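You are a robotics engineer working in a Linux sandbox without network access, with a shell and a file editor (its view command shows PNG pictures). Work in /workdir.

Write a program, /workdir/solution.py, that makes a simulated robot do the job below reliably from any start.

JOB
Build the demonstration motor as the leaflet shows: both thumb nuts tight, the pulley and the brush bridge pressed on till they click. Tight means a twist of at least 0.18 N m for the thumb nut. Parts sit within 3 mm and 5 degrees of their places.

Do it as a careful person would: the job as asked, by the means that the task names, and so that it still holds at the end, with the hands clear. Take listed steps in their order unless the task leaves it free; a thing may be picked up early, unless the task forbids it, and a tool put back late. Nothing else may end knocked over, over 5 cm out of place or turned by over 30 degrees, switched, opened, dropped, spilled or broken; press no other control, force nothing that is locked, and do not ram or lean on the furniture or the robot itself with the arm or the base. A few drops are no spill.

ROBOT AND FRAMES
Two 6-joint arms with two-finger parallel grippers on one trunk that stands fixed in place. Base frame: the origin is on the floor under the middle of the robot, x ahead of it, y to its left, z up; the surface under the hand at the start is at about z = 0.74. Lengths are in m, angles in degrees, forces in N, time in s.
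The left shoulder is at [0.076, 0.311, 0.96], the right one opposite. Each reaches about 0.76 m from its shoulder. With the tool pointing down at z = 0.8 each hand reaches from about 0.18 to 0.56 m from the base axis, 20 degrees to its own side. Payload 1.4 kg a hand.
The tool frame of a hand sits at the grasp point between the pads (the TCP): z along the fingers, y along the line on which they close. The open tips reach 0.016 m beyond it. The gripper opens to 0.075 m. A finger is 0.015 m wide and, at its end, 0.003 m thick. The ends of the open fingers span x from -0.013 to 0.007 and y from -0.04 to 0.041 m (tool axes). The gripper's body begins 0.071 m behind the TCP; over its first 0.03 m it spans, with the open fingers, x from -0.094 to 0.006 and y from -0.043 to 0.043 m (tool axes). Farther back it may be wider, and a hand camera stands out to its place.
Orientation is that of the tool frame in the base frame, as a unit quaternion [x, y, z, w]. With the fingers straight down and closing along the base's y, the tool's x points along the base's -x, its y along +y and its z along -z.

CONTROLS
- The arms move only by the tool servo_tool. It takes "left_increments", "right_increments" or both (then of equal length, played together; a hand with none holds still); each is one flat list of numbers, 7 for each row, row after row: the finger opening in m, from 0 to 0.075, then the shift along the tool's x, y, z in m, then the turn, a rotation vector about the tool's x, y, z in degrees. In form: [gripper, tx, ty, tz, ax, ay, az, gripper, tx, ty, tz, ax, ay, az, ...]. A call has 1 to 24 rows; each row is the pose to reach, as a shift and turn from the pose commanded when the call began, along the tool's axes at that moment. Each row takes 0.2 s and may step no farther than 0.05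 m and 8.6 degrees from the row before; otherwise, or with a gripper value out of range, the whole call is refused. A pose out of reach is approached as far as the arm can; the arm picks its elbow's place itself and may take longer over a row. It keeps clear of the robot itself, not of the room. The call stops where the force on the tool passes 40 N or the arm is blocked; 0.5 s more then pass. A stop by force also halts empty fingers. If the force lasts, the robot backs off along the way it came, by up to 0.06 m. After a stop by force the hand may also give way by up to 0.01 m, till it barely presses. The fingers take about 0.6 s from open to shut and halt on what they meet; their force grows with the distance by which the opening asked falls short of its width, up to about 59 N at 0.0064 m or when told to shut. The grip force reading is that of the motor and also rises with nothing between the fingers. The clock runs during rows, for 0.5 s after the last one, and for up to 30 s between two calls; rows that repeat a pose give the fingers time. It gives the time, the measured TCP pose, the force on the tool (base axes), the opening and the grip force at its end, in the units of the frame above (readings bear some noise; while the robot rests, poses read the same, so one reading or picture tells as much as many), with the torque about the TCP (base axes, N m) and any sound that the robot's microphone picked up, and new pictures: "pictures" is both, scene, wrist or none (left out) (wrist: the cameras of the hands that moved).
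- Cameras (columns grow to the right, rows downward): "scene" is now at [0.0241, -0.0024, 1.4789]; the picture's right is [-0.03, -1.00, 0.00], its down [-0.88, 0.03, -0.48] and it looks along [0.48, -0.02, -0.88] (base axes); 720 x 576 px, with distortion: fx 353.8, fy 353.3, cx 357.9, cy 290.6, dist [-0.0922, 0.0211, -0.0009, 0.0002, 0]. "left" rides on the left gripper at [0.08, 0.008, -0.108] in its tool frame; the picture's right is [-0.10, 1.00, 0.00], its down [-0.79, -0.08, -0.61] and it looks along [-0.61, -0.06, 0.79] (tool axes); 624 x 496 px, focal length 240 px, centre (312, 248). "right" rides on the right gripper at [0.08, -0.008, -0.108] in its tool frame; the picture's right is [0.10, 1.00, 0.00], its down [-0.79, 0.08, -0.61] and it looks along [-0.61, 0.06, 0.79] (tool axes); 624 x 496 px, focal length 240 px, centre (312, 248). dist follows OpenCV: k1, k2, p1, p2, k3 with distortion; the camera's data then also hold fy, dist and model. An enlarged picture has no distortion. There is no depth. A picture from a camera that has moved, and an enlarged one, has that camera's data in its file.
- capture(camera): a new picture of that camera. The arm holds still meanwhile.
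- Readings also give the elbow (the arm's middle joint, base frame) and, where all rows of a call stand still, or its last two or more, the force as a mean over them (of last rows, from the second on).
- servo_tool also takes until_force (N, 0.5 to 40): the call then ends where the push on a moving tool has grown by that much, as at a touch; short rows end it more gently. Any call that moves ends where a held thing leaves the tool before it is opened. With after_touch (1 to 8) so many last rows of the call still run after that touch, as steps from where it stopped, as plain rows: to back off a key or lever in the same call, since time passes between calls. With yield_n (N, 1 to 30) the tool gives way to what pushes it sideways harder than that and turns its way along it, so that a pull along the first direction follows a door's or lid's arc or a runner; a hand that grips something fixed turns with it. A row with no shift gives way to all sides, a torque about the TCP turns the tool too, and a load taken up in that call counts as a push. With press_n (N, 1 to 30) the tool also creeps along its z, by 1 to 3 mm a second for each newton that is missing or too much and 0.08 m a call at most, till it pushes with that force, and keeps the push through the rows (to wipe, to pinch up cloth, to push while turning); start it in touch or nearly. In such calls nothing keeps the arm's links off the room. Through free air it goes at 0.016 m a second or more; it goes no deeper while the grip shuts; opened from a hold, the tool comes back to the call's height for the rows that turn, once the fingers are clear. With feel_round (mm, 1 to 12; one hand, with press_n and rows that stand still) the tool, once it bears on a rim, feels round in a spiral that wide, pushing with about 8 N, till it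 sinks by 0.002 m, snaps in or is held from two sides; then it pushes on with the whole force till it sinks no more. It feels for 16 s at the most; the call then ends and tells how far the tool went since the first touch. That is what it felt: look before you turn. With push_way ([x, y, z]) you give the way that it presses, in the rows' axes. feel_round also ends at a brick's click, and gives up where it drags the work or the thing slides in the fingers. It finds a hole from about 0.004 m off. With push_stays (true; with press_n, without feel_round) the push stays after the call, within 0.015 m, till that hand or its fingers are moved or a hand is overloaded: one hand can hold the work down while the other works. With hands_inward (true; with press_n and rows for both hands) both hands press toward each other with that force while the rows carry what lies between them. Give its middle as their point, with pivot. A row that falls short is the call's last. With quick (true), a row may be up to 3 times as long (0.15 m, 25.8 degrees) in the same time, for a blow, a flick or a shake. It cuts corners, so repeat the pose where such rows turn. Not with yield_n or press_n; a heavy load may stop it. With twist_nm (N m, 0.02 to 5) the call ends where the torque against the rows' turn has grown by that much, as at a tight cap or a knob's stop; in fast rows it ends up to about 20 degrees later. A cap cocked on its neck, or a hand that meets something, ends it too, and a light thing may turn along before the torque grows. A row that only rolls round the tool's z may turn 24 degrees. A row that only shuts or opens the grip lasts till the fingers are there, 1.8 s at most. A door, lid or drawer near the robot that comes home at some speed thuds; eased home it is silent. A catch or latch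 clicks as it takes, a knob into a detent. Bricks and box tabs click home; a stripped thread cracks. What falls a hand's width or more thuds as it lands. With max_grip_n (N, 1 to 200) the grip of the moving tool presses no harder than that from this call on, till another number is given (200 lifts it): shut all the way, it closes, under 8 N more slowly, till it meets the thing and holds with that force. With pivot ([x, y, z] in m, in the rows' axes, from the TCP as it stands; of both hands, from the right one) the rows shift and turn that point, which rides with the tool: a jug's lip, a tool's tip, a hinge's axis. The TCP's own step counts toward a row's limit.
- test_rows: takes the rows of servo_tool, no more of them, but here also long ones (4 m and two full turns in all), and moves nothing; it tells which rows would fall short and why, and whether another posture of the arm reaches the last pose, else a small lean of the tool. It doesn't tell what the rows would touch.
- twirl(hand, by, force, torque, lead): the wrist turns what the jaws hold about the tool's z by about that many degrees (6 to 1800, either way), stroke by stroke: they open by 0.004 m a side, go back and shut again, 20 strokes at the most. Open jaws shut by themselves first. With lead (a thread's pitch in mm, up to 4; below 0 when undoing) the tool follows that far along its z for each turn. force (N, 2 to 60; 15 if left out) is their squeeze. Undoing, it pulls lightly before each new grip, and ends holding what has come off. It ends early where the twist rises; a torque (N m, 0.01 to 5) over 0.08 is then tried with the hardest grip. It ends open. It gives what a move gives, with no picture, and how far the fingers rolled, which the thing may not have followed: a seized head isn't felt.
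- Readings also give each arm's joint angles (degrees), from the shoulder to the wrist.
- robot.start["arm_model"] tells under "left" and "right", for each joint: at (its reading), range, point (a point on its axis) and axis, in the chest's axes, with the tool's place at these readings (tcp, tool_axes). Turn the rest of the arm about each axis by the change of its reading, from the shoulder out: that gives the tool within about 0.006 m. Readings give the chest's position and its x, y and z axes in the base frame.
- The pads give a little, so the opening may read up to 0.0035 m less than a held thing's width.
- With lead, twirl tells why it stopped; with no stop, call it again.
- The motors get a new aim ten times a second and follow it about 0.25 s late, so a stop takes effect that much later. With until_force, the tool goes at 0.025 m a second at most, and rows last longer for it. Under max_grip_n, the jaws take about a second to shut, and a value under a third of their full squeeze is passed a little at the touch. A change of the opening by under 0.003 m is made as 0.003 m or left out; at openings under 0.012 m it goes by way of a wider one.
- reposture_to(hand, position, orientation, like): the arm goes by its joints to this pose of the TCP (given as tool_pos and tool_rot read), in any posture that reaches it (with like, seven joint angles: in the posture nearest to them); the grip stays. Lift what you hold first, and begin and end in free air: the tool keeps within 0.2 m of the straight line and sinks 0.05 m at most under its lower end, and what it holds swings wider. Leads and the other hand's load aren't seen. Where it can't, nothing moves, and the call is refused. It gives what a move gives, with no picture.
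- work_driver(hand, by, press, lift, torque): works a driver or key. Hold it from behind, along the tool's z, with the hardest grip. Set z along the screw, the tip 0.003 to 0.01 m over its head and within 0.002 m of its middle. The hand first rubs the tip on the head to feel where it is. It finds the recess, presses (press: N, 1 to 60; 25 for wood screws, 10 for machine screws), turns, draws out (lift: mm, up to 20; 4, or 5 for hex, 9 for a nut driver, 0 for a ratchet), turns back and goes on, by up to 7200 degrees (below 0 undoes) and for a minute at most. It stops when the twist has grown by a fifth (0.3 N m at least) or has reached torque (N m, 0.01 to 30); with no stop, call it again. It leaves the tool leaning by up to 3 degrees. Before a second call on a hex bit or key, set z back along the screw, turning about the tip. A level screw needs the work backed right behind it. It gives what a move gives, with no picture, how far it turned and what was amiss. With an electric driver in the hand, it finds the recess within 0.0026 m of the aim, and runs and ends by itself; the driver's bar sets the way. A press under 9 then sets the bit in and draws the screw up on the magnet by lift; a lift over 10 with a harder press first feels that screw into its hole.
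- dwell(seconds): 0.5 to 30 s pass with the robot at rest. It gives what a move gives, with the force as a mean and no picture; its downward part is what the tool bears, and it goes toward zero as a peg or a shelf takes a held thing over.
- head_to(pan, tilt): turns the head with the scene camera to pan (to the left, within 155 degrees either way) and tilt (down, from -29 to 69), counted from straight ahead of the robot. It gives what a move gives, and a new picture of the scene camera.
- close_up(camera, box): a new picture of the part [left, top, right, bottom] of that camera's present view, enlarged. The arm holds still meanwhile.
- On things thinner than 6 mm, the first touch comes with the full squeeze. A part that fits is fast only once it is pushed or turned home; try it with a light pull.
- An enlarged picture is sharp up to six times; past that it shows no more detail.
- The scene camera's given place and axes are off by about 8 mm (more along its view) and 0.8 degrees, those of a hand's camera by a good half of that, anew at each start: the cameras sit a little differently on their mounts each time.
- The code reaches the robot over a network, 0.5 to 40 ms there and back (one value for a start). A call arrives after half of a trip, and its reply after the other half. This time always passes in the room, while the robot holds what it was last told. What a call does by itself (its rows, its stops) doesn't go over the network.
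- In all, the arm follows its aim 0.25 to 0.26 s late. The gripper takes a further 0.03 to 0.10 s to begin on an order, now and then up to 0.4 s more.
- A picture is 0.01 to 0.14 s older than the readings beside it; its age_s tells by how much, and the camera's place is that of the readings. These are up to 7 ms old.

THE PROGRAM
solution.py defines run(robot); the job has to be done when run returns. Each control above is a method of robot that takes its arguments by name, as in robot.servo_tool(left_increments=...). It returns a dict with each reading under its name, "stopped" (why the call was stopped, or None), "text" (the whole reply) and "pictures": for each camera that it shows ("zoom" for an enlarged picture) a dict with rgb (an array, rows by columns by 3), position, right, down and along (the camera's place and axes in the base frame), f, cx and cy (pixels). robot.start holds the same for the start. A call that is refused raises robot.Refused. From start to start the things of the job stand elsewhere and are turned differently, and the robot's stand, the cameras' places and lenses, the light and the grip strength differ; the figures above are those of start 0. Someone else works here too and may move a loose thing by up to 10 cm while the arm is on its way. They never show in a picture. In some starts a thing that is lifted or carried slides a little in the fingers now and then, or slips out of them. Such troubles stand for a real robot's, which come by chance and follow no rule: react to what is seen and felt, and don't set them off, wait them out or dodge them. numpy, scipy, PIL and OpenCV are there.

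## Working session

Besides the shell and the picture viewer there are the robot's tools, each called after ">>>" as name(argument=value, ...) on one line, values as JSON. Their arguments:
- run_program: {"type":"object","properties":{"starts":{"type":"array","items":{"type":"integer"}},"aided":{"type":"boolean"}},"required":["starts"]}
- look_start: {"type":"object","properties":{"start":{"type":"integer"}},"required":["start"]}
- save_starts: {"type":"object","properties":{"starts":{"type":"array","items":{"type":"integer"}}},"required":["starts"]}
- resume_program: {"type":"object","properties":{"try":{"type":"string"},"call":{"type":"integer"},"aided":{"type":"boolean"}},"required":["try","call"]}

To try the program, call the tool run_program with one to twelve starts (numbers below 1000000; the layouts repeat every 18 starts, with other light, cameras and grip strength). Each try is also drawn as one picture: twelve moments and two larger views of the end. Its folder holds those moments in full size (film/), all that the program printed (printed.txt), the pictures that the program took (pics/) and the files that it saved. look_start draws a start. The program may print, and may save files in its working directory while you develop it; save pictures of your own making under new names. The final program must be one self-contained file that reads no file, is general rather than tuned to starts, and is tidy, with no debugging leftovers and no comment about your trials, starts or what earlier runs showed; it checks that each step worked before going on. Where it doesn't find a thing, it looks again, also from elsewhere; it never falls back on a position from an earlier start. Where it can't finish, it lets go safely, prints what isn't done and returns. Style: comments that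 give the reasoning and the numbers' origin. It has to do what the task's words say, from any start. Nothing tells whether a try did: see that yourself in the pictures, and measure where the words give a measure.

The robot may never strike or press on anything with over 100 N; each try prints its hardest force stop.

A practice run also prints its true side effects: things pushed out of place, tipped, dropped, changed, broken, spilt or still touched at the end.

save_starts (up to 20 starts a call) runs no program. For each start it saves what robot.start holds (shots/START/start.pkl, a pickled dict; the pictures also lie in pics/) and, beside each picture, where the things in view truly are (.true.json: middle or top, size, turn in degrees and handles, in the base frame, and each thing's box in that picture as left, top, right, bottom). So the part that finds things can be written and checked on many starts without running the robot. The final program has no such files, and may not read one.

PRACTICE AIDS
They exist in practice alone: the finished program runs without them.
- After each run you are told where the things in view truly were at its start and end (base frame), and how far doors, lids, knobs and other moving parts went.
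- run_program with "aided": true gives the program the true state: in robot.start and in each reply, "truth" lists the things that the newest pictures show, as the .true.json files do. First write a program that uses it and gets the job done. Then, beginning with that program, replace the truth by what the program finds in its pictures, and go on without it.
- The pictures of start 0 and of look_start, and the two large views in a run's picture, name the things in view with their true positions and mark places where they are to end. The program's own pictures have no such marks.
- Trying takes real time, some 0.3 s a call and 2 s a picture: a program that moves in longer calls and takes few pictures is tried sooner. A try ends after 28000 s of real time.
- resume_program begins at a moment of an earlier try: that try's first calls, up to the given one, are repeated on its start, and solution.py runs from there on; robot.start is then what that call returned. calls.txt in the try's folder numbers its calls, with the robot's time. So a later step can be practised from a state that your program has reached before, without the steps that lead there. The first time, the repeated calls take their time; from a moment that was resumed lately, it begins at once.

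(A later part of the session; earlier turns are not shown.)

```bash
cd /workdir; cat src/i_job.py src/j_base.py
```

```text
# ---------------------------------------------------------------- taking parts up and setting them down

class Seat:
    """A part's place on the base (mm). It comes in against the direction out: entry is how far
    from its place it first meets the base, and clear how far it is free of everything."""

    def __init__(self, name, kind, place, entry, clear, R=np.eye(4), out=UP):
        self.name, self.kind, self.T = name, kind, pose(np.array(place) * MM) @ R
        self.entry, self.clear, self.out = entry * MM, clear * MM, np.array(out, float)


ALONG = rot('y', 90)
ENDS = (('commutator', -POST_X), ('pulley', POST_X))
BAR_TOP = POST_TOP + 12
# In the leaflet's order.
SEATS = ([Seat('post at the %s end' % end, POST, (x, 0, 0), STUD_TOP, 96) for end, x in ENDS]
         + [Seat('armature', ARMATURE, (0, 0, AXIS_Z), 6.6, 48, ALONG)]
         + [Seat('bar at the %s end' % end, BAR, (x, 0, POST_TOP), STUD_TOP - POST_TOP, 44) for end, x in ENDS]
         + [Seat('thumb nut at the %s end' % end, NUT, (x, ROD_Y, BAR_TOP), STUD_TOP - BAR_TOP, 34) for end, x in ENDS]
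         + [Seat('pulley', PULLEY, (86.9, 0, AXIS_Z), 13.1, 38, ALONG, (1, 0, 0)),
            Seat('red magnet', RED, (POCKET_X, -POCKET_Y, 0), POCKET_TOP, 92),
            Seat('blue magnet', BLUE, (POCKET_X, POCKET_Y, 0), POCKET_TOP, 92),
            Seat('brush bridge', BRIDGE, (PIN_X, 0, 0), PIN_TOP, 98)])
# How a part may rest on the table between two grips: first as it is wanted, then on the way there.
RESTS = {POST: (np.eye(4), ALONG), BAR: (np.eye(4), ALONG), NUT: (np.eye(4), ALONG), PULLEY: (ALONG, np.eye(4)), ARMATURE: (ALONG,),
         RED: (np.eye(4), rot('x', 90)), BLUE: (np.eye(4), rot('x', 90)), BRIDGE: (np.eye(4), ALONG)}


class Handler(Cell):
    """Takes parts up, sees how they lie in the hand and sets them down."""

    def __init__(self, robot):
        super().__init__(robot)
        self.reserved = []                              # poses that the base is still to pass through

    # ---- planning

    def spots(self, arm, part, count):
        """Level places, on the table or a board, with room round them and in an arm's easy reach."""
        world, radius = self.world, part.kind.radius
        P = np.array([(x, y, TABLE) for x in np.arange(0.2, 0.54, 0.02) for y in np.arange(-0.6, 0.6, 0.02)])
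        P = P[world.on_table(P, radius + 0.015)]
        rim = np.c_[circle(min(radius, 0.045) + 0.008, 12), np.zeros(12)]
        under = np.array([world.ground(P + d) for d in rim])
        P[:, 2] = under[0]
        P = P[(np.ptp(under, axis=0) == 0) & (under[0] < PLATE)]
        room = np.full(len(P), 0.2)
        for shape, T in world.bodies([part]) + [(BASE.shape, T) for T in self.reserved]:
            room = np.minimum(room, -depth_in(shape, apply(inv(T), P + 0.01 * UP)) - radius)
        reach = np.hypot(P[:, 0] - 0.06, P[:, 1] - 0.3 * SIDE[arm.hand])
        merit = np.minimum(room, 0.06) - 8 * (reach - 0.37) ** 2 - 0.03 * np.linalg.norm(P - part.middle, axis=1)
        chosen = []
        for i in np.argsort(-merit):
            if room[i] > 0.012 and reach[i] < 0.52 and len(chosen) < count and all(np.linalg.norm(P[i] - c) > 0.07 for c in chosen):
                chosen.append(P[i])
        return chosen

    def rests(self, part, spots):
        """Poses in which a part can rest at these spots, each with the rank of its attitude."""
        kind, found = part.kind, []
        for P in spots:
            for rank, R in enumerate(RESTS[kind]):
                upright = R[2, 2] > 0.9
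                for yaw in range(0, 1 if upright and kind.round else 180 if upright or kind in (BAR, PULLEY) else 360, 30):
                    T = rot('z', yaw) @ R @ pose(-kind.middle)
                    found.append((shifted(T, P - UP * apply(T, kind.shape.P)[:, 2].min()), rank))
        return found

    def seat_site(self, arm, part, seat):
        base = self.world.base.T
        site = Site(self, arm, part, base @ seat.T, base[:3, :3] @ seat.out * seat.clear, 1.5 if part.kind is PULLEY else 6)
        if part.kind is NUT:                            # only a hand that stands in line with the stud can turn it
            site.costs[[hold.lean != 0 for hold in site.holds]] = np.inf
        return site

    def nearer_arm(self, part):
        return self.arms[int(part.middle[1] < 0)]

    def plan(self, part, seat=None, regrips=True):
        """The cheapest chain of moves that brings a part to its seat or, with none, out of the way."""
        arm, best = self.nearer_arm(part), None
        for arms, counts in ((self.arms, (0, 0)), ([arm], (2,)), (self.arms, (4, 4)))[0 if seat else 1:3 if regrips else 1]:
            rests = self.rests(part, [P for a, count in zip(arms, counts) if count for P in self.spots(a, part, count)])
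            sites = [[Site(self, a, part, T) for T in [part.T] + [T for T, _ in rests]] + ([self.seat_site(a, part, seat)] if seat else [])
                     for a in arms]
            ends = [np.inf] * (len(rests) + 1) + [0] if seat else [np.inf] + [2.5 * rank for _, rank in rests]
            best = cheapest_chain(sites, ends, best[0] - 0.3 if best else 20) or best
            if best and best[0] < (3.3 if not rests else 9):
                break
        return best

    # ---- doing

    def sight(self, arm, part):
        """Fits a part on the table in the hand camera's picture; returns its pose or None."""
        kind, world = part.kind, self.world
        view = arm.look(part.middle, kind.radius + 0.025, arm.white)
        world.extra = [(arm.shape(camera=False), arm.T)]
        found = world.refine(part, part.T, view)
        if found.support < GOOD_FIT or not lies_flat(kind, found.T):
            found = max(found, world.near(part, view, part.middle, 0.015), key=lambda f: f.support)
        world.extra = []
        note('sight', view, [(kind.shape, found.T)], kind.name, '%.2f' % found.support, six(found.T @ inv(aligned(kind, part.T, found.T)))[3:], ((apply(found.T, kind.middle) - part.middle) / MM).round(1))
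        return found.T if found.support > FAIR_FIT else None

    def pick(self, arm, part, grip):
        """Grips a part and lifts it. Returns False if a close look calls for a new plan."""
        kind, hold, world = part.kind, grip.hold, self.world
        self.park(*(other for other in self.arms if other is not arm))
        if abs(arm.opening - grip.opening) > 0.002:
            arm.grip(grip.opening)
        self.travel(arm, shifted(grip.T, 0.05 * way_out(grip.T)))
        T = self.sight(arm, part)
        if T is None:
            part.T = None
            raise Trouble('the %s is not where it was' % kind.name)
        like = grip.T @ inv(hold.G)
        moved, part.T = apart(kind, T, like), T
        options = squared(kind, T) @ turns(kind) if kind.round and abs(T[2, 2]) < 0.9 else [aligned(kind, T, like)]
        G = min((S @ hold.G for S in options), key=lambda S: gap(S, grip.T)[1])
        upended = kind in (RED, BLUE) and T[:3, 2] @ like[:3, 2] < 0
        if upended or gap(G, grip.T)[1] > 12 or moved > 0.015 or not arm.reaches(G, 0) or \
                moved > 0.003 and not Site(self, arm, part, T, holds=[hold]).rate(hold, G):
            log('REPLAN', kind.name, round(moved / MM, 1), round(gap(G, grip.T)[1], 1), upended)
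            return False
        tips = apply(G, arm.shape().corners)
        lifted = shifted(G, UP * max(0.0, (world.ground(tips, plate=False) + 0.0015 - tips[:, 2]).max()))
        arm.approach(lifted, way_out(G), 0.028, 0.018, 0.009, 0)
        if gap(arm.T, lifted)[0] > 0.005:
            raise Trouble('the fingers met something beside the %s' % kind.name)
        width = arm.grip(0.0)
        log('pick', arm.hand, kind.name, 'lean', hold.lean, 'w %.1f/%.1f' % (width / MM, hold.width / MM), six(inv(G) @ arm.T))
        if abs(width - hold.width) > 0.004:
            part.T = None
            raise Trouble('the fingers missed the %s' % kind.name)
        # Closing centres the part and squares it to the pads.
        closed = inv(arm.T) @ G
        middle = apply(closed, PADS)
        arm.grasp = pose(middle * (1, 0, 1), level(closed[:3, 1], (0, 1, 0))) @ pose(-middle) @ closed @ inv(hold.G)
        arm.load, arm.hold, arm.bias, part.held = part, hold, BIAS, True
        arm.move(shifted(arm.T, self.way_off(part)))
        log('lift', arm.force, (arm.q - arm.command + arm.strained).round(2))
        self.inspect(arm)
        return True

    def way_off(self, part):
        """The shift that lifts a part, or takes it off the rods, the pins or the shaft that it hangs on."""
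        base = self.world.base.T
        for seat in SEATS:
            off = apply(inv(base), part.middle) - apply(seat.T, seat.kind.middle)
            along = off @ seat.out
            if seat.kind is part.kind and np.linalg.norm(off - along * seat.out) < 0.006 and -0.005 < along < seat.entry + 0.003:
                return base[:3, :3] @ seat.out * (seat.clear - along)
        return 0.05 * UP

    def inspect(self, arm):
        """Measures how the load lies in the fingers, since it may have slid."""
        kind = arm.load.kind
        if arm.width < arm.hold.width - 0.006:
            raise Trouble('the %s slipped out of the fingers' % kind.name)
        picture = arm.look(apply(arm.T @ arm.grasp, kind.middle), kind.radius + 0.012).picture
        view, hand, found = View(picture, arm.mount, arm.white), [(arm.shape(camera=False), np.eye(4))], Fit(None, -1)
        for slid, pivoted in [(0, 0)] + list(itertools.product((0, 0.005, 0.01), (0, 10, -10, 22, -22))):
            guess = pose(PADS - slid * arm.T[2, :3] * (1, 0, 1)) @ rot('y', pivoted) @ pose(-PADS) @ arm.grasp
            wide = found.T is not None
            found = max(found, fit(kind.shape, guess, [view], hand, 0.005 if wide else 0.003, (guess, (0.003, 0.0005, 0.003, 1.5, 6, 1.5))),
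                        key=lambda f: f.support)
            if found.support > 0.74:
                break
        note('held', view, [(kind.shape, found.T)] + hand, kind.name, '%.2f' % found.support, six(pose(apply(found.T, kind.middle) - apply(arm.grasp, kind.middle), (found.T @ inv(arm.grasp))[:3, :3])))
        if found.support < 0.5:
            raise Trouble('the %s doesn\'t lie in the fingers as it should' % kind.name)
        arm.grasp = found.T

    def release(self, arm, opening):
        """Opens the fingers on a part that rests, and draws them off it."""
        part = arm.load
        arm.follow([arm.q], bear=0)
        part.T, part.held, arm.load, arm.bias = arm.T @ arm.grasp, False, None, BIAS
        arm.grip(opening)
        self.rise(arm)

    def rise(self, arm, height=0.045):
        for shift in (height * way_out(arm.T), 0.5 * height * way_out(arm.T), -height * arm.T[:3, 2]):
            if arm.reaches(shifted(arm.T, shift), -2):
                return arm.move(shifted(arm.T, shift))

    def set_down(self, arm, grip):
        part, T = arm.load, grip.T @ inv(grip.hold.G)
        self.travel(arm, shifted(T, 0.03 * UP) @ inv(arm.grasp))
        self.inspect(arm)
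        G = T @ inv(arm.grasp)
        arm.approach(G, UP, 0.016, 0.006)
        for _ in range(5):                              # down till the table holds it back
            height = (arm.T - G)[2, 3]
            arm.move(shifted(G, (height - 0.005) * UP), bear=0.7)
            if height - (arm.T - G)[2, 3] < 0.0025:
                break
        log('down', six(inv(T) @ arm.T @ arm.grasp))
        self.release(arm, grip.opening)
        part.T = T

    def shift(self, move):
        """Carries a part from one rest to another."""
        here, take, _, leave = move
        if self.pick(here.arm, here.part, take):
            self.set_down(here.arm, leave)

    def put_aside(self, part):
        for _ in range(4):
            before, plan = part.middle, self.plan(part)
            if plan is None:
                raise Trouble('the %s is in the way and can\'t be gripped' % part.kind.name)
            log('ASIDE', part.kind.name, '%.1f' % plan[0], len(plan[1]))
            self.shift(plan[1][0])
            if np.linalg.norm(part.middle - before) > 0.02:
                return

    def put_back(self, arm):
        """Sets the load down in any way that it can rest, as it now lies in the fingers."""
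        part = arm.load
        part.T, held = arm.T @ arm.grasp, [Hold(inv(arm.grasp), arm.hold.width, 0, 0)]
        grips = [Site(self, arm, part, T, 0.03 * UP, holds=held).grip(0) for T, _ in self.rests(part, self.spots(arm, part, 3))]
        grips = [grip for grip in grips if grip]
        if not grips:
            raise Trouble('there is no place to set the %s down' % part.kind.name)
        self.set_down(arm, min(grips, key=lambda grip: grip.cost))


# ---------------------------------------------------------------- bringing the base within reach

def working_poses():
    """For each step, the hand that does it and tool poses (in the base's frame) of which it needs one."""
    def tool(x, y, z, yaws, tilts=(-15, 0, 15), rolls=(0,)):
        return [pose(np.array([x, y, z]) * MM) @ rot('x', roll) @ rot('z', yaw) @ DOWN @ rot('y', tilt)
                for yaw in yaws for tilt in tilts for roll in rolls]
    steps = [('left', tool(x, 0, 135, (0, 180))) for _, x in ENDS]
    steps += [('left', tool(x, ROD_Y, 85, (yaw, yaw + 180), (0,))) for _, x in ENDS for yaw in (0, 60, 120)]
    steps += [('right', tool(POCKET_X, y, 135, (90, 270))) for y in (-POCKET_Y, POCKET_Y)]
    steps += [('right', tool(POCKET_X, 0, 110, (0, 180))), ('right', tool(PIN_X, 0, 165, (0, 180)))]
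    steps += [('right', tool(130, 0, 58, (0,), (0, 15), (-30, 0, 30)) + tool(130, 0, 58, (180,), (-50,), (-30, 0, 30)))]
    return [(hand, np.array(poses)) for hand, poses in steps]


class Mover(Handler):
    """The base often stands beyond where a hand can work on it from above, so it is drawn nearer."""

    def ease(self, B):
        """How handy each of these poses of the base is: the degrees left at the tightest step."""
        arms = {arm.hand: arm for arm in self.arms}
        return np.min([arms[hand].spare(B[:, None] @ poses).max(1) for hand, poses in working_poses()], axis=0)

    def base_goal(self):
        """The handiest pose to which the base can slide straight, and the parts that lie in that way."""
        world, now = self.world, self.world.base.T
        goals = np.array([now] + [pose((x, y, PLATE)) @ rot('z', yaw_of(now) + a) for x in np.arange(0.28, 0.45, 0.015)
                                  for y in np.arange(-0.12, 0.12, 0.015) for a in range(-40, 41, 10)])
        ease = self.ease(goals)
        merit = np.minimum(ease, 24) - np.array([30 * d + 0.1 * a for d, a in (gap(now, B) for B in goals)])
        merit[0] += 4                                   # a small gain isn't worth a move
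        rim = np.array([(x, y, -15) for x in np.linspace(-125, 125, 26) for y in (-65, 65)]
                       + [(x, y, -15) for x in (-125, 125) for y in np.linspace(-65, 65, 14)]) * MM
        fixed = world.boards + [b for b in (world.leaflet,) if b]
        loose = [part for part in world.parts if part.T is not None and not part.seat]

        def margin(B):
            P = apply(B, rim)
            return min([0.01] + [-depth_in(shape, apply(inv(T), P)).max() for shape, T in fixed])

        def in_the_way(part, way):
            P = np.vstack([apply(inv(B) @ part.T, part.kind.shape.corners) for B in way])
            return (np.abs(P[:, :2]) - BASE.high[:2]).max(1).min() < 0.012
        best, least = (merit[0], [now], [part for part in loose if in_the_way(part, [now])]), min(0.008, margin(now) - 0.001)
        for i in np.argsort(-merit):
            if merit[i] <= best[0]:
                break
            way = [blend(now, goals[i], t) for t in np.linspace(0, 1, 9)]
            if world.on_table(apply(goals[i], rim), -0.01).all() and all(margin(B) >= least for B in way[::-1]):
                blockers = [part for part in loose if in_the_way(part, way)]
                best = max(best, (merit[i] - 2.5 * len(set(blockers) - set(best[2])), way, blockers), key=lambda b: b[0])
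        log('GOAL', six(now).round(), six(best[1][-1]).round(), 'ease %.0f -> %.0f' % (ease[0], self.ease(best[1][-1][None])[0]), [p.kind.name for p in best[2]])
        return best[1:]

    def base_grip(self, goal):
        """A hand and its pose in the base's frame, with a fingertip down in each pocket."""
        now, options = self.world.base.T, []
        for arm, yaw, tilt in itertools.product(self.arms, (0, 180), range(-35, 31, 5)):
            G = pose((POCKET_X * MM, 0, 0.0035 + 0.006 * abs(math.sin(math.radians(tilt))))) @ rot('z', yaw) @ DOWN @ rot('y', tilt) @ pose((0, 0, -0.016))
            spare = min(arm.spare(shifted(now @ G, 0.07 * UP)), *(arm.spare(blend(now, goal, t) @ G) for t in (0, 0.5, 1)))
            if spare > 2:
                room = min(self.room(arm, shifted(B @ G, 0.012 * UP), 0.066, [self.world.base] * (B is goal), far=0.004) for B in (now, goal))
                options.append((min(spare, 20) - 0.4 * abs(tilt + 5) + 5000 * room, room, arm, G))
        options = [option for option in options if option[1] > 0.0005]
        if not options:
            raise Trouble('no hand can grip the base')
        return max(options, key=lambda option: option[0])[2:]

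    def drag(self, goal):
        """Slides the base by its pockets' walls. It takes about 9 N, or 5 N with half its weight
        lifted, which so soft an arm gives only by aiming far ahead."""
        world, start = self.world, self.world.base.T
        arm, G = self.base_grip(goal)
        self.park(*(other for other in self.arms if other is not arm))
        arm.grip(0.066)
        self.travel(arm, shifted(start @ G, 0.07 * UP))
        seen = self.base_seen(arm, start[:3, 3])
        arm.approach(seen @ G, UP, 0.035, 0.024, 0.015, 0.007, 0)
        if gap(arm.T, seen @ G)[0] > 0.005 or abs(arm.grip(0.0) - 0.0505) > 0.004:
            raise Trouble('the fingers missed the base\'s pockets')
        pads, across = apply(inv(start) @ arm.T, PADS), start[:3, 1] @ arm.T[:3, 1]
        G, force, span = inv(start) @ arm.T, 5.0, 0.09          # span: the lever of the friction under it

        def base():
            y = arm.T[:3, 1] * across
            turned = rot('z', math.degrees(math.atan2(-y[0], y[1])))
            return shifted(turned, (apply(arm.T, PADS) - apply(turned, pads)) * (1, 1, 0) + PLATE * UP)

        def twist(A, B):
            return np.r_[(B - A)[:2, 3], span * math.radians(wrap(yaw_of(B) - yaw_of(A)))]
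        whole = twist(start, goal)
        for _ in range(30):
            now = base()
            left = np.linalg.norm(twist(now, goal))
            log('drag', (twist(now, goal) / MM).round(), force, six(inv(now @ G) @ arm.T).round(1), arm.force)
            if left < 0.007:
                break
            aim = blend(start, goal, min(1.0, (twist(start, now) @ whole / np.linalg.norm(whole) + 0.025) / np.linalg.norm(whole)))
            step = twist(now, aim)
            way = unit(step)
            arm.move(aim @ G, 0.04, push=np.r_[force * way[:2], 6, 0, 0, force * span * way[2]])
            share = twist(now, base()) @ way / np.linalg.norm(step)
            force = round(min(11.0, max(1.0, force + np.clip(2 * (0.7 - share), -1.5, 1.0))), 1)
        arm.follow([arm.q] * 2)
        world.move_base(base())
        arm.grip(0.066)
        self.rise(arm, 0.07)
        self.park(arm)
        self.locate_base()

    def fetch_base(self):
        for _ in range(5):
            self.reserved, blockers = self.base_goal()
            if blockers:
                self.put_aside(blockers[0])
            elif len(self.reserved) > 1:
                self.drag(self.reserved[-1])
            else:
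                break
        self.reserved = []

    def base_seen(self, arm, P):
        """The base's pose as this arm's camera tells it, from a picture round a point."""
        world, view = self.world, arm.look(P, 0.12)
        others = world.bodies([world.base]) + [(arm.shape(camera=False), arm.T)]
        others += [(arm.load.kind.shape, arm.T @ arm.grasp)] if arm.load else []
        found = Fit(None, -1)
        for reach in (0.004, 0.008, 0.016):
            if found.support < 0.72:
                prior = world.base.T, (reach, reach, 0.002, 0.6, 0.6, 500 * reach)
                found = max(found, fit(BASE.shape, world.base.T, [view], others, reach, prior), key=lambda f: f.support)
        note('base', view, [(BASE.shape, found.T)] + others, '%.2f' % found.support, found.count, six(inv(world.base.T) @ found.T))
        if found.support < 0.55:
            raise Trouble('the base is not where it was')
        if gap(found.T, world.base.T)[0] > 0.003 or gap(found.T, world.base.T)[1] > 1.5:
            world.move_base(found.T)
        return found.T
```

```bash
cd /workdir; cat src/b_model.py src/c_parts.py
```

```text
# ---------------------------------------------------------------- shapes

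class Shape:
    """A thing as points along its edges (to fit it to pictures) and convex solids (to tell
    what hides or touches what). Sizes are given in mm and kept in m."""

    def __init__(self, step=2.0):
        self.step, self.rows, self.solids = step, [], []

    def edge(self, a, b, n1, n2, sharp=True, bevel=0.0, step=None):
        """A straight edge between two faces. One that isn't sharp shows only as an outline."""
        a, b = np.array(a, float), np.array(b, float)
        length = np.linalg.norm(b - a)
        n = max(1, int(length / (step or self.step) + 0.5))
        for t in (np.arange(n) + 0.5) / n:
            self.rows.append(np.r_[(a + t * (b - a)) * MM, (b - a) / length, n1, n2, sharp, bevel * MM])

    def solid(self, corners):
        V = np.array(corners, float) * MM
        planes = np.unique(ConvexHull(V).equations.round(7), axis=0)
        self.solids.append((planes, V))

    def block(self, x0, x1, y0, y1, z0, z1):
        self.solid([(x, y, z) for x in (x0, x1) for y in (y0, y1) for z in (z0, z1)])

    def prism(self, outline, lo, hi, axis=2, bevel=0.0, ends=(0, 1), step=None):
        """Edges of a counter-clockwise outline drawn out along an axis."""
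        def at(p, h):
            return np.roll([p[0], p[1], h], axis - 2)
        pts = np.array(outline, float)
        sides = [at(unit((q[1] - p[1], p[0] - q[0])), 0) for p, q in zip(pts, np.roll(pts, -1, 0))]
        for i, (p, q) in enumerate(zip(pts, np.roll(pts, -1, 0))):
            for k in ends:
                self.edge(at(p, (lo, hi)[k]), at(q, (lo, hi)[k]), sides[i], at((0, 0), 2 * k - 1), True, bevel, step)
            sharp = sides[i] @ sides[i - 1] < 0.8
            self.edge(at(p, lo), at(p, hi), sides[i], sides[i - 1], sharp, bevel * sharp, step)

    def box(self, x0, x1, y0, y1, z0, z1, **how):
        self.prism([(x0, y0), (x1, y0), (x1, y1), (x0, y1)], z0, z1, **how)
        self.block(x0, x1, y0, y1, z0, z1)

    def cylinder(self, r, lo, hi, centre=(0, 0), axis=2, n=20, ends=(0, 1), step=None):
        self.prism(circle(r, n) + centre, lo, hi, axis, ends=ends, step=step)
        self.solid([np.roll([*p, h], axis - 2) for p in circle(r, min(n, 10)) + centre for h in (lo, hi)])

    def ring(self, r, h, facing, centre=(0, 0), axis=2):
        """The rim of a hole in a flat face."""
        pts = [np.roll([*p, h], axis - 2) for p in circle(r, 12) * 1.035 + centre]
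        normal = np.roll([0, 0, facing], axis - 2)
        for p, q in zip(pts, pts[1:] + pts[:1]):
            self.edge(p, q, normal, normal, step=99)

    def done(self):
        A = np.array(self.rows).reshape(-1, 14)
        self.P, self.D, self.N1, self.N2 = A[:, 0:3], A[:, 3:6], A[:, 6:9], A[:, 9:12]
        self.sharp, self.bevel = A[:, 12] > 0, A[:, 13]
        self.corners = np.vstack([V for _, V in self.solids])
        spread = np.random.default_rng(0).uniform(self.corners.min(0), self.corners.max(0), (2000, 3))
        self.filling = spread[depth_in(self, spread) > 0.0008][:60]
        self.low, self.high = self.corners.min(0), self.corners.max(0)
        seams = np.vstack([np.linspace(V[i], V[j], 2 + int(np.linalg.norm(V[i] - V[j]) / 0.006)) for _, V in self.solids
                           for face in ConvexHull(V).simplices for i, j in zip(face, np.roll(face, 1))])
        seams = seams[np.unique(np.rint(seams / 0.004), axis=0, return_index=True)[1]]
        self.skin = np.vstack([self.corners, seams[depth_in(self, seams) < 0.0005]])
        self.sides = {}
        del self.rows
        return self

    def exposed(self, way):
        """Which edge points the shape itself leaves in sight from about this direction."""
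        key = tuple(np.rint(4 * way).astype(int))
        if key not in self.sides:
            self.sides[key] = ~hidden(unit(key), self.P, [(self, np.eye(4))])
        return self.sides[key]


def circle(r, n):
    a = np.arange(n) * 2 * np.pi / n
    return r * np.c_[np.cos(a), np.sin(a)]


def depth_in(shape, P):
    """How deep (m) points lie in a shape; outside, about their distance from it, below 0."""
    return -np.min([(P @ planes[:, :3].T + planes[:, 3]).max(1) for planes, _ in shape.solids], axis=0)


def hidden(eye, P, things, margin=0.0004):
    """Which points lie behind a solid of the (shape, pose) pairs, seen from the eye."""
    out = np.zeros(len(P), bool)
    for shape, T in things:
        back = inv(T)
        o, Q = apply(back, eye), apply(back, P)
        for planes, _ in shape.solids:
            start = (planes[:, :3] @ o + planes[:, 3] + margin)[:, None]
            rate = planes[:, :3] @ (Q - o).T
            rate[np.abs(rate) < 1e-12] = 1e-12
            t = -start / rate
            out |= np.where(rate < 0, t, 0).max(0) < np.where(rate > 0, t, 1).min(0)
    return out


def clearance(A, B, far=0.03):
    """The gap (m) between two (shape, pose) pairs, up to far; below 0 where they overlap."""
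    least = far
    for (a, S), (b, T) in ((A, B), (B, A)):
        P = apply(inv(T) @ S, a.skin)
        P = P[np.all((P > b.low - far) & (P < b.high + far), axis=1)]
        if len(P):
            least = min(least, -depth_in(b, P).max())
    return least


# ---------------------------------------------------------------- the kit and the hand
# All sizes in mm, measured by fitting these shapes to enlarged pictures. The base's frame lies
# on its plate: x toward the pulley's end, y toward the blue pocket and the threaded studs.

TABLE, BOARD, PLATE = 0.74, 0.746, 0.758        # heights of the three surfaces (m)
POST_X, ROD_Y, ROD_TOP, STUD_TOP = 70, 16, 64, 73
PIN_X, PIN_Y, PIN_TOP = -41, 19, 13.5
POCKET_X, POCKET_Y, POCKET_TOP = 12, 36, 12.2
POST_TOP, AXIS_Z = 53.6, 50                     # a post's height, and the shaft's in its slot


def make_base():
    s = Shape(3)
    s.box(-125, 125, -65, 65, -14.7, 0, bevel=1.5, step=6)
    s.block(-120, 120, -60, 60, -18, -14)
    for x in (-POST_X, POST_X):
        for y, top in ((-ROD_Y, ROD_TOP), (ROD_Y, STUD_TOP)):
            s.cylinder(2.9, 3, top - 1.5, (x, y), ends=())
            s.ring(1.75, top, 1, (x, y))
    for y in (-PIN_Y, PIN_Y):
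        s.cylinder(1.9, 1, PIN_TOP - 2, (PIN_X, y), ends=())
    for y in (-POCKET_Y, POCKET_Y):
        x0, x1, y0, y1 = POCKET_X - 29.4, POCKET_X + 29.4, y - 14.4, y + 14.4
        s.prism([(x0, y0), (x1, y0), (x1, y1), (x0, y1)], 0, POCKET_TOP)
        s.prism([(x0 + 3.8, y0 + 3.8), (x0 + 3.8, y1 - 3.8), (x1 - 3.8, y1 - 3.8), (x1 - 3.8, y0 + 3.8)], 0, 8, ends=(0,))
        for wall in ((x0, x1, y0, y0 + 3.8), (x0, x1, y1 - 3.8, y1), (x0, x0 + 3.8, y0, y1), (x1 - 3.8, x1, y0, y1)):
            s.block(*wall, 0, POCKET_TOP - 0.8)
    for x in (-108, -90):                       # the two terminals
        s.cylinder(6.1, 0, 4, (x, -48), n=12)
        s.cylinder(4.5, 4, 12.2, (x, -48), n=12, ends=(1,))
    return s.done()


def make_post():
    s = Shape(2)
    half = [(26, 0), (26, POST_TOP), (5.6, POST_TOP), (3.35, 51.4), (3.35, 47)]
    s.prism(half + [(-y, z) for y, z in half[::-1]], -8.9, 8.9, axis=0)
    s.block(-9, 9, -26, 26, 0, 47)
    for k in (-1, 1):
        s.solid([(x, k * y, z) for x in (-9, 9) for y, z in half[:4] + [(3.35, 0)]])
        s.ring(3.5, POST_TOP, 1, (0, k * ROD_Y))
        s.ring(3.5, 0, -1, (0, k * ROD_Y))
        s.edge((-9, k * 8.2, POST_TOP), (9, k * 8.2, POST_TOP), UP, UP)         # where the brass ends
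        for x in (-1, 1):
            s.edge((8.9 * x, k * 8.2, 47), (8.9 * x, k * 8.2, POST_TOP), (x, 0, 0), (x, 0, 0))
            s.edge((8.9 * x, k * 8.2, 47), (8.9 * x, k * 3.35, 47), (x, 0, 0), (x, 0, 0))
    return s.done()


def make_bar():
    s = Shape(2)
    s.box(-9, 9, -26, 26, 0, 12, bevel=0.5)
    for y in (-ROD_Y, ROD_Y):
        s.ring(3.5, 12, 1, (0, y))
        s.ring(3.5, 0, -1, (0, y))
    return s.done()


def make_magnet():
    s = Shape(2.5)
    s.box(-25, 25, -10, 10, 0, 70, bevel=1.0)
    return s.done()


def make_nut():
    s = Shape(2)
    s.cylinder(12.8, 3, 15, n=28)
    s.cylinder(8, 0, 3, ends=(0,))
    s.ring(3.2, 15, 1)
    return s.done()


def make_pulley():
    s = Shape(2)
    s.cylinder(17, 0, 4.9, n=32)
    s.cylinder(13.3, 4.9, 10.1, ends=())
    s.cylinder(17, 10.1, 15, n=32)
    s.ring(3.2, 15, 1)
    s.ring(3.2, 0, -1)
    return s.done()


def make_armature():
    """Along z, from the commutator's end to the pulley's; 0 is midway between the spacers."""
    s = Shape(2)
    for r, lo, hi, ends in ((2.95, -85, -60.8, (0,)), (5.95, -60.8, -52.6, (0,)), (7, -52.6, -30.5, (0, 1)),
                            (2.95, -30.5, -22, ()), (5.95, 46, 60.8, (1,)), (2.95, 60.8, 81.8, ()),
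                            (4.95, 81.8, 86.9, (0, 1)), (2.95, 86.9, 99.5, (1,))):
        s.cylinder(r, lo, hi, ends=ends)
    s.cylinder(22.2, -13.3, 37.5, n=36)
    s.solid([(*p, z) for z, r in ((-22, 10), (-17, 19), (41, 19), (46, 10)) for p in circle(r, 10)])
    return s.done()


def make_cradle():
    """The two wooden rests, in the frame of an armature that lies with its x down."""
    s = Shape(6)
    for z in (-70, 70):
        s.box(-3, 30, -20, 20, z - 7, z + 7)
    return s.done()


def make_bridge():
    s = Shape(2.5)
    s.prism([(-26, 0), (-12, 0), (-12, 66.5), (12, 66.5), (12, 0), (26, 0), (26, 80), (-26, 80)], -8, 8, axis=0)
    s.block(-8, 8, -26, 26, 66.5, 80)
    for k in (-1, 1):
        s.block(-8, 8, k * 12, k * 26, 0, 68)
        s.block(-4, 4, k * 7, k * 12, 45, 56)       # the brushes
        s.ring(2.4, 0, -1, (0, k * PIN_Y))
    return s.done()


@functools.lru_cache(maxsize=None)
def make_hand(half, camera=True):
    """The hand in the tool's frame, each finger half (mm) from the middle: they are thin plates
    with a straight edge on the camera's side and a slanting one on the other."""
    s = Shape(1.5)
    cuts = [(16, -4.9, 0, 2.7), (-10.7, -25.4, 0, 7.6), (-45, -60, 4.6, 20.8)]    # z, back x, inner y, outer y
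    for side in (-1, 1):
        rims = [np.array([(7, half + y0, z), (7, half + y1, z), (x, half + y1, z), (x, half + y0, z)]) * (1, side, 1)
                for z, x, y0, y1 in cuts]
        for A, B in zip(rims, rims[1:]):
            s.solid(np.vstack([A, B]))
            faces = [unit(np.cross(A[(i + 1) % 4] - A[i], B[i] - A[i])) for i in range(4)]
            faces = [n * np.sign(n @ (a - A.mean(0))) for n, a in zip(faces, A)]
            for i in range(4):
                s.edge(A[i], B[i], faces[i], faces[i - 1], sharp=False)
                if A is rims[0]:
                    s.edge(A[i], A[(i + 1) % 4], faces[i], (0, 0, 1), sharp=False, step=1)
        s.solid([(x, side * (half + y), z) for z, back, out in ((-45, -60, 21), (-56, -90, 29), (-68, -90, 29))
                 for x in (8, back) for y in (0, out)])
    s.block(-94, 9, -45, 45, -84, -58)
    s.block(-76, -12, -32, 32, -160, -84)
    if camera:
        s.solid([(x, y, z) for y in (-30, 30) for x, z in ((-12, -100), (64, -118), (98, -91), (114, -112), (80, -145), (-12, -145))])
    return s.done()


class Kind:
    """A kind of thing. paint tells its colour from the tones (see tones). round: it may stand
    turned any way about its z. flips: it looks the same upside down. tilts: the angles between
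    its z and the vertical at which it may be found."""

    def __init__(self, name, shape, paint, round=False, flips=False, tilts=None):
        self.name, self.shape, self.paint, self.round, self.flips = name, shape, paint, round, flips
        self.low, self.high = shape.low, shape.high
        self.middle, self.size = (self.low + self.high) / 2, self.high - self.low
        self.radius = np.linalg.norm(shape.corners - self.middle, axis=1).max()
        ups = [(math.sin(t) * math.cos(a), math.sin(t) * math.sin(a), math.cos(t))
               for t in np.radians(tilts or range(0, 91 if flips else 181, 15))
               for a in ([0] if round else np.linspace(-np.pi / 2, np.pi / 2, 1 + 2 * int(6 * math.sin(t) + 0.5)))]
        self.attitudes = np.array([rot('z', yaw)[:3, :3] @ level(up) for up in ups
                                   for yaw in range(0, 1 if round and abs(up[2]) > 0.999 else 360, 4 if tilts else 10)])


# The colour limits lie between the clusters that the kit's paints form in the tones.
BASE = Kind('base', make_base(), lambda r, b, v: (abs(r) < 0.12) & (abs(b) < 0.12) & (v > -0.5), tilts=(0,))
POST = Kind('post', make_post(), lambda r, b, v: (v < -0.8) & (r < 0.15) & (abs(b) < 0.3))
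BAR = Kind('bar', make_bar(), lambda r, b, v: (abs(r + 0.02) < 0.06) & (abs(b - 0.07) < 0.05) & (v > -0.6) | (v > 0.3) & (b > -0.1),
           flips=True)
NUT = Kind('nut', make_nut(), lambda r, b, v: (b < -0.55) & (r < 0.4) | (v > 0.3) & (b < -0.15), round=True)
PULLEY = Kind('pulley', make_pulley(), lambda r, b, v: (b < -0.8) & (abs(r - 0.22) < 0.15) & (v > -0.5), round=True, flips=True)
ARMATURE = Kind('armature', make_armature(), lambda r, b, v: (r > 0.3) & (b < -0.5) & (r > -0.42 * b) | (v < -0.6) & (b < 0.15) & (r > -0.1),
                round=True, tilts=(80, 90, 100))
RED = Kind('red magnet', make_magnet(), lambda r, b, v: (r > 0.65) & (b > -0.3), flips=True)
BLUE = Kind('blue magnet', make_magnet(), lambda r, b, v: (r < -0.28) & (b > 0.4), flips=True)
BRIDGE = Kind('bridge', make_bridge(), lambda r, b, v: (abs(r - 0.47) < 0.14) & (abs(b + 0.33) < 0.15) & (v < -0.3))
CRADLE = make_cradle()
for kind, mass in ((POST, 0.06), (BAR, 0.025), (NUT, 0.03), (PULLEY, 0.03), (ARMATURE, 0.36), (RED, 0.2), (BLUE, 0.2), (BRIDGE, 0.05)):
    kind.mass = mass


def is_table(r, b, v):
    return (abs(r + 0.2) < 0.07) & (abs(b - 0.21) < 0.07) & (v > -0.9)


def is_green_board(r, b, v):
    return (abs(r + 0.37) < 0.07) & (abs(b + 0.13) < 0.07) & (v > -0.9)


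def is_cream_board(r, b, v):
    return (abs(r - 0.01) < 0.06) & (abs(b + 0.04) < 0.06) & (v > -0.6)
```

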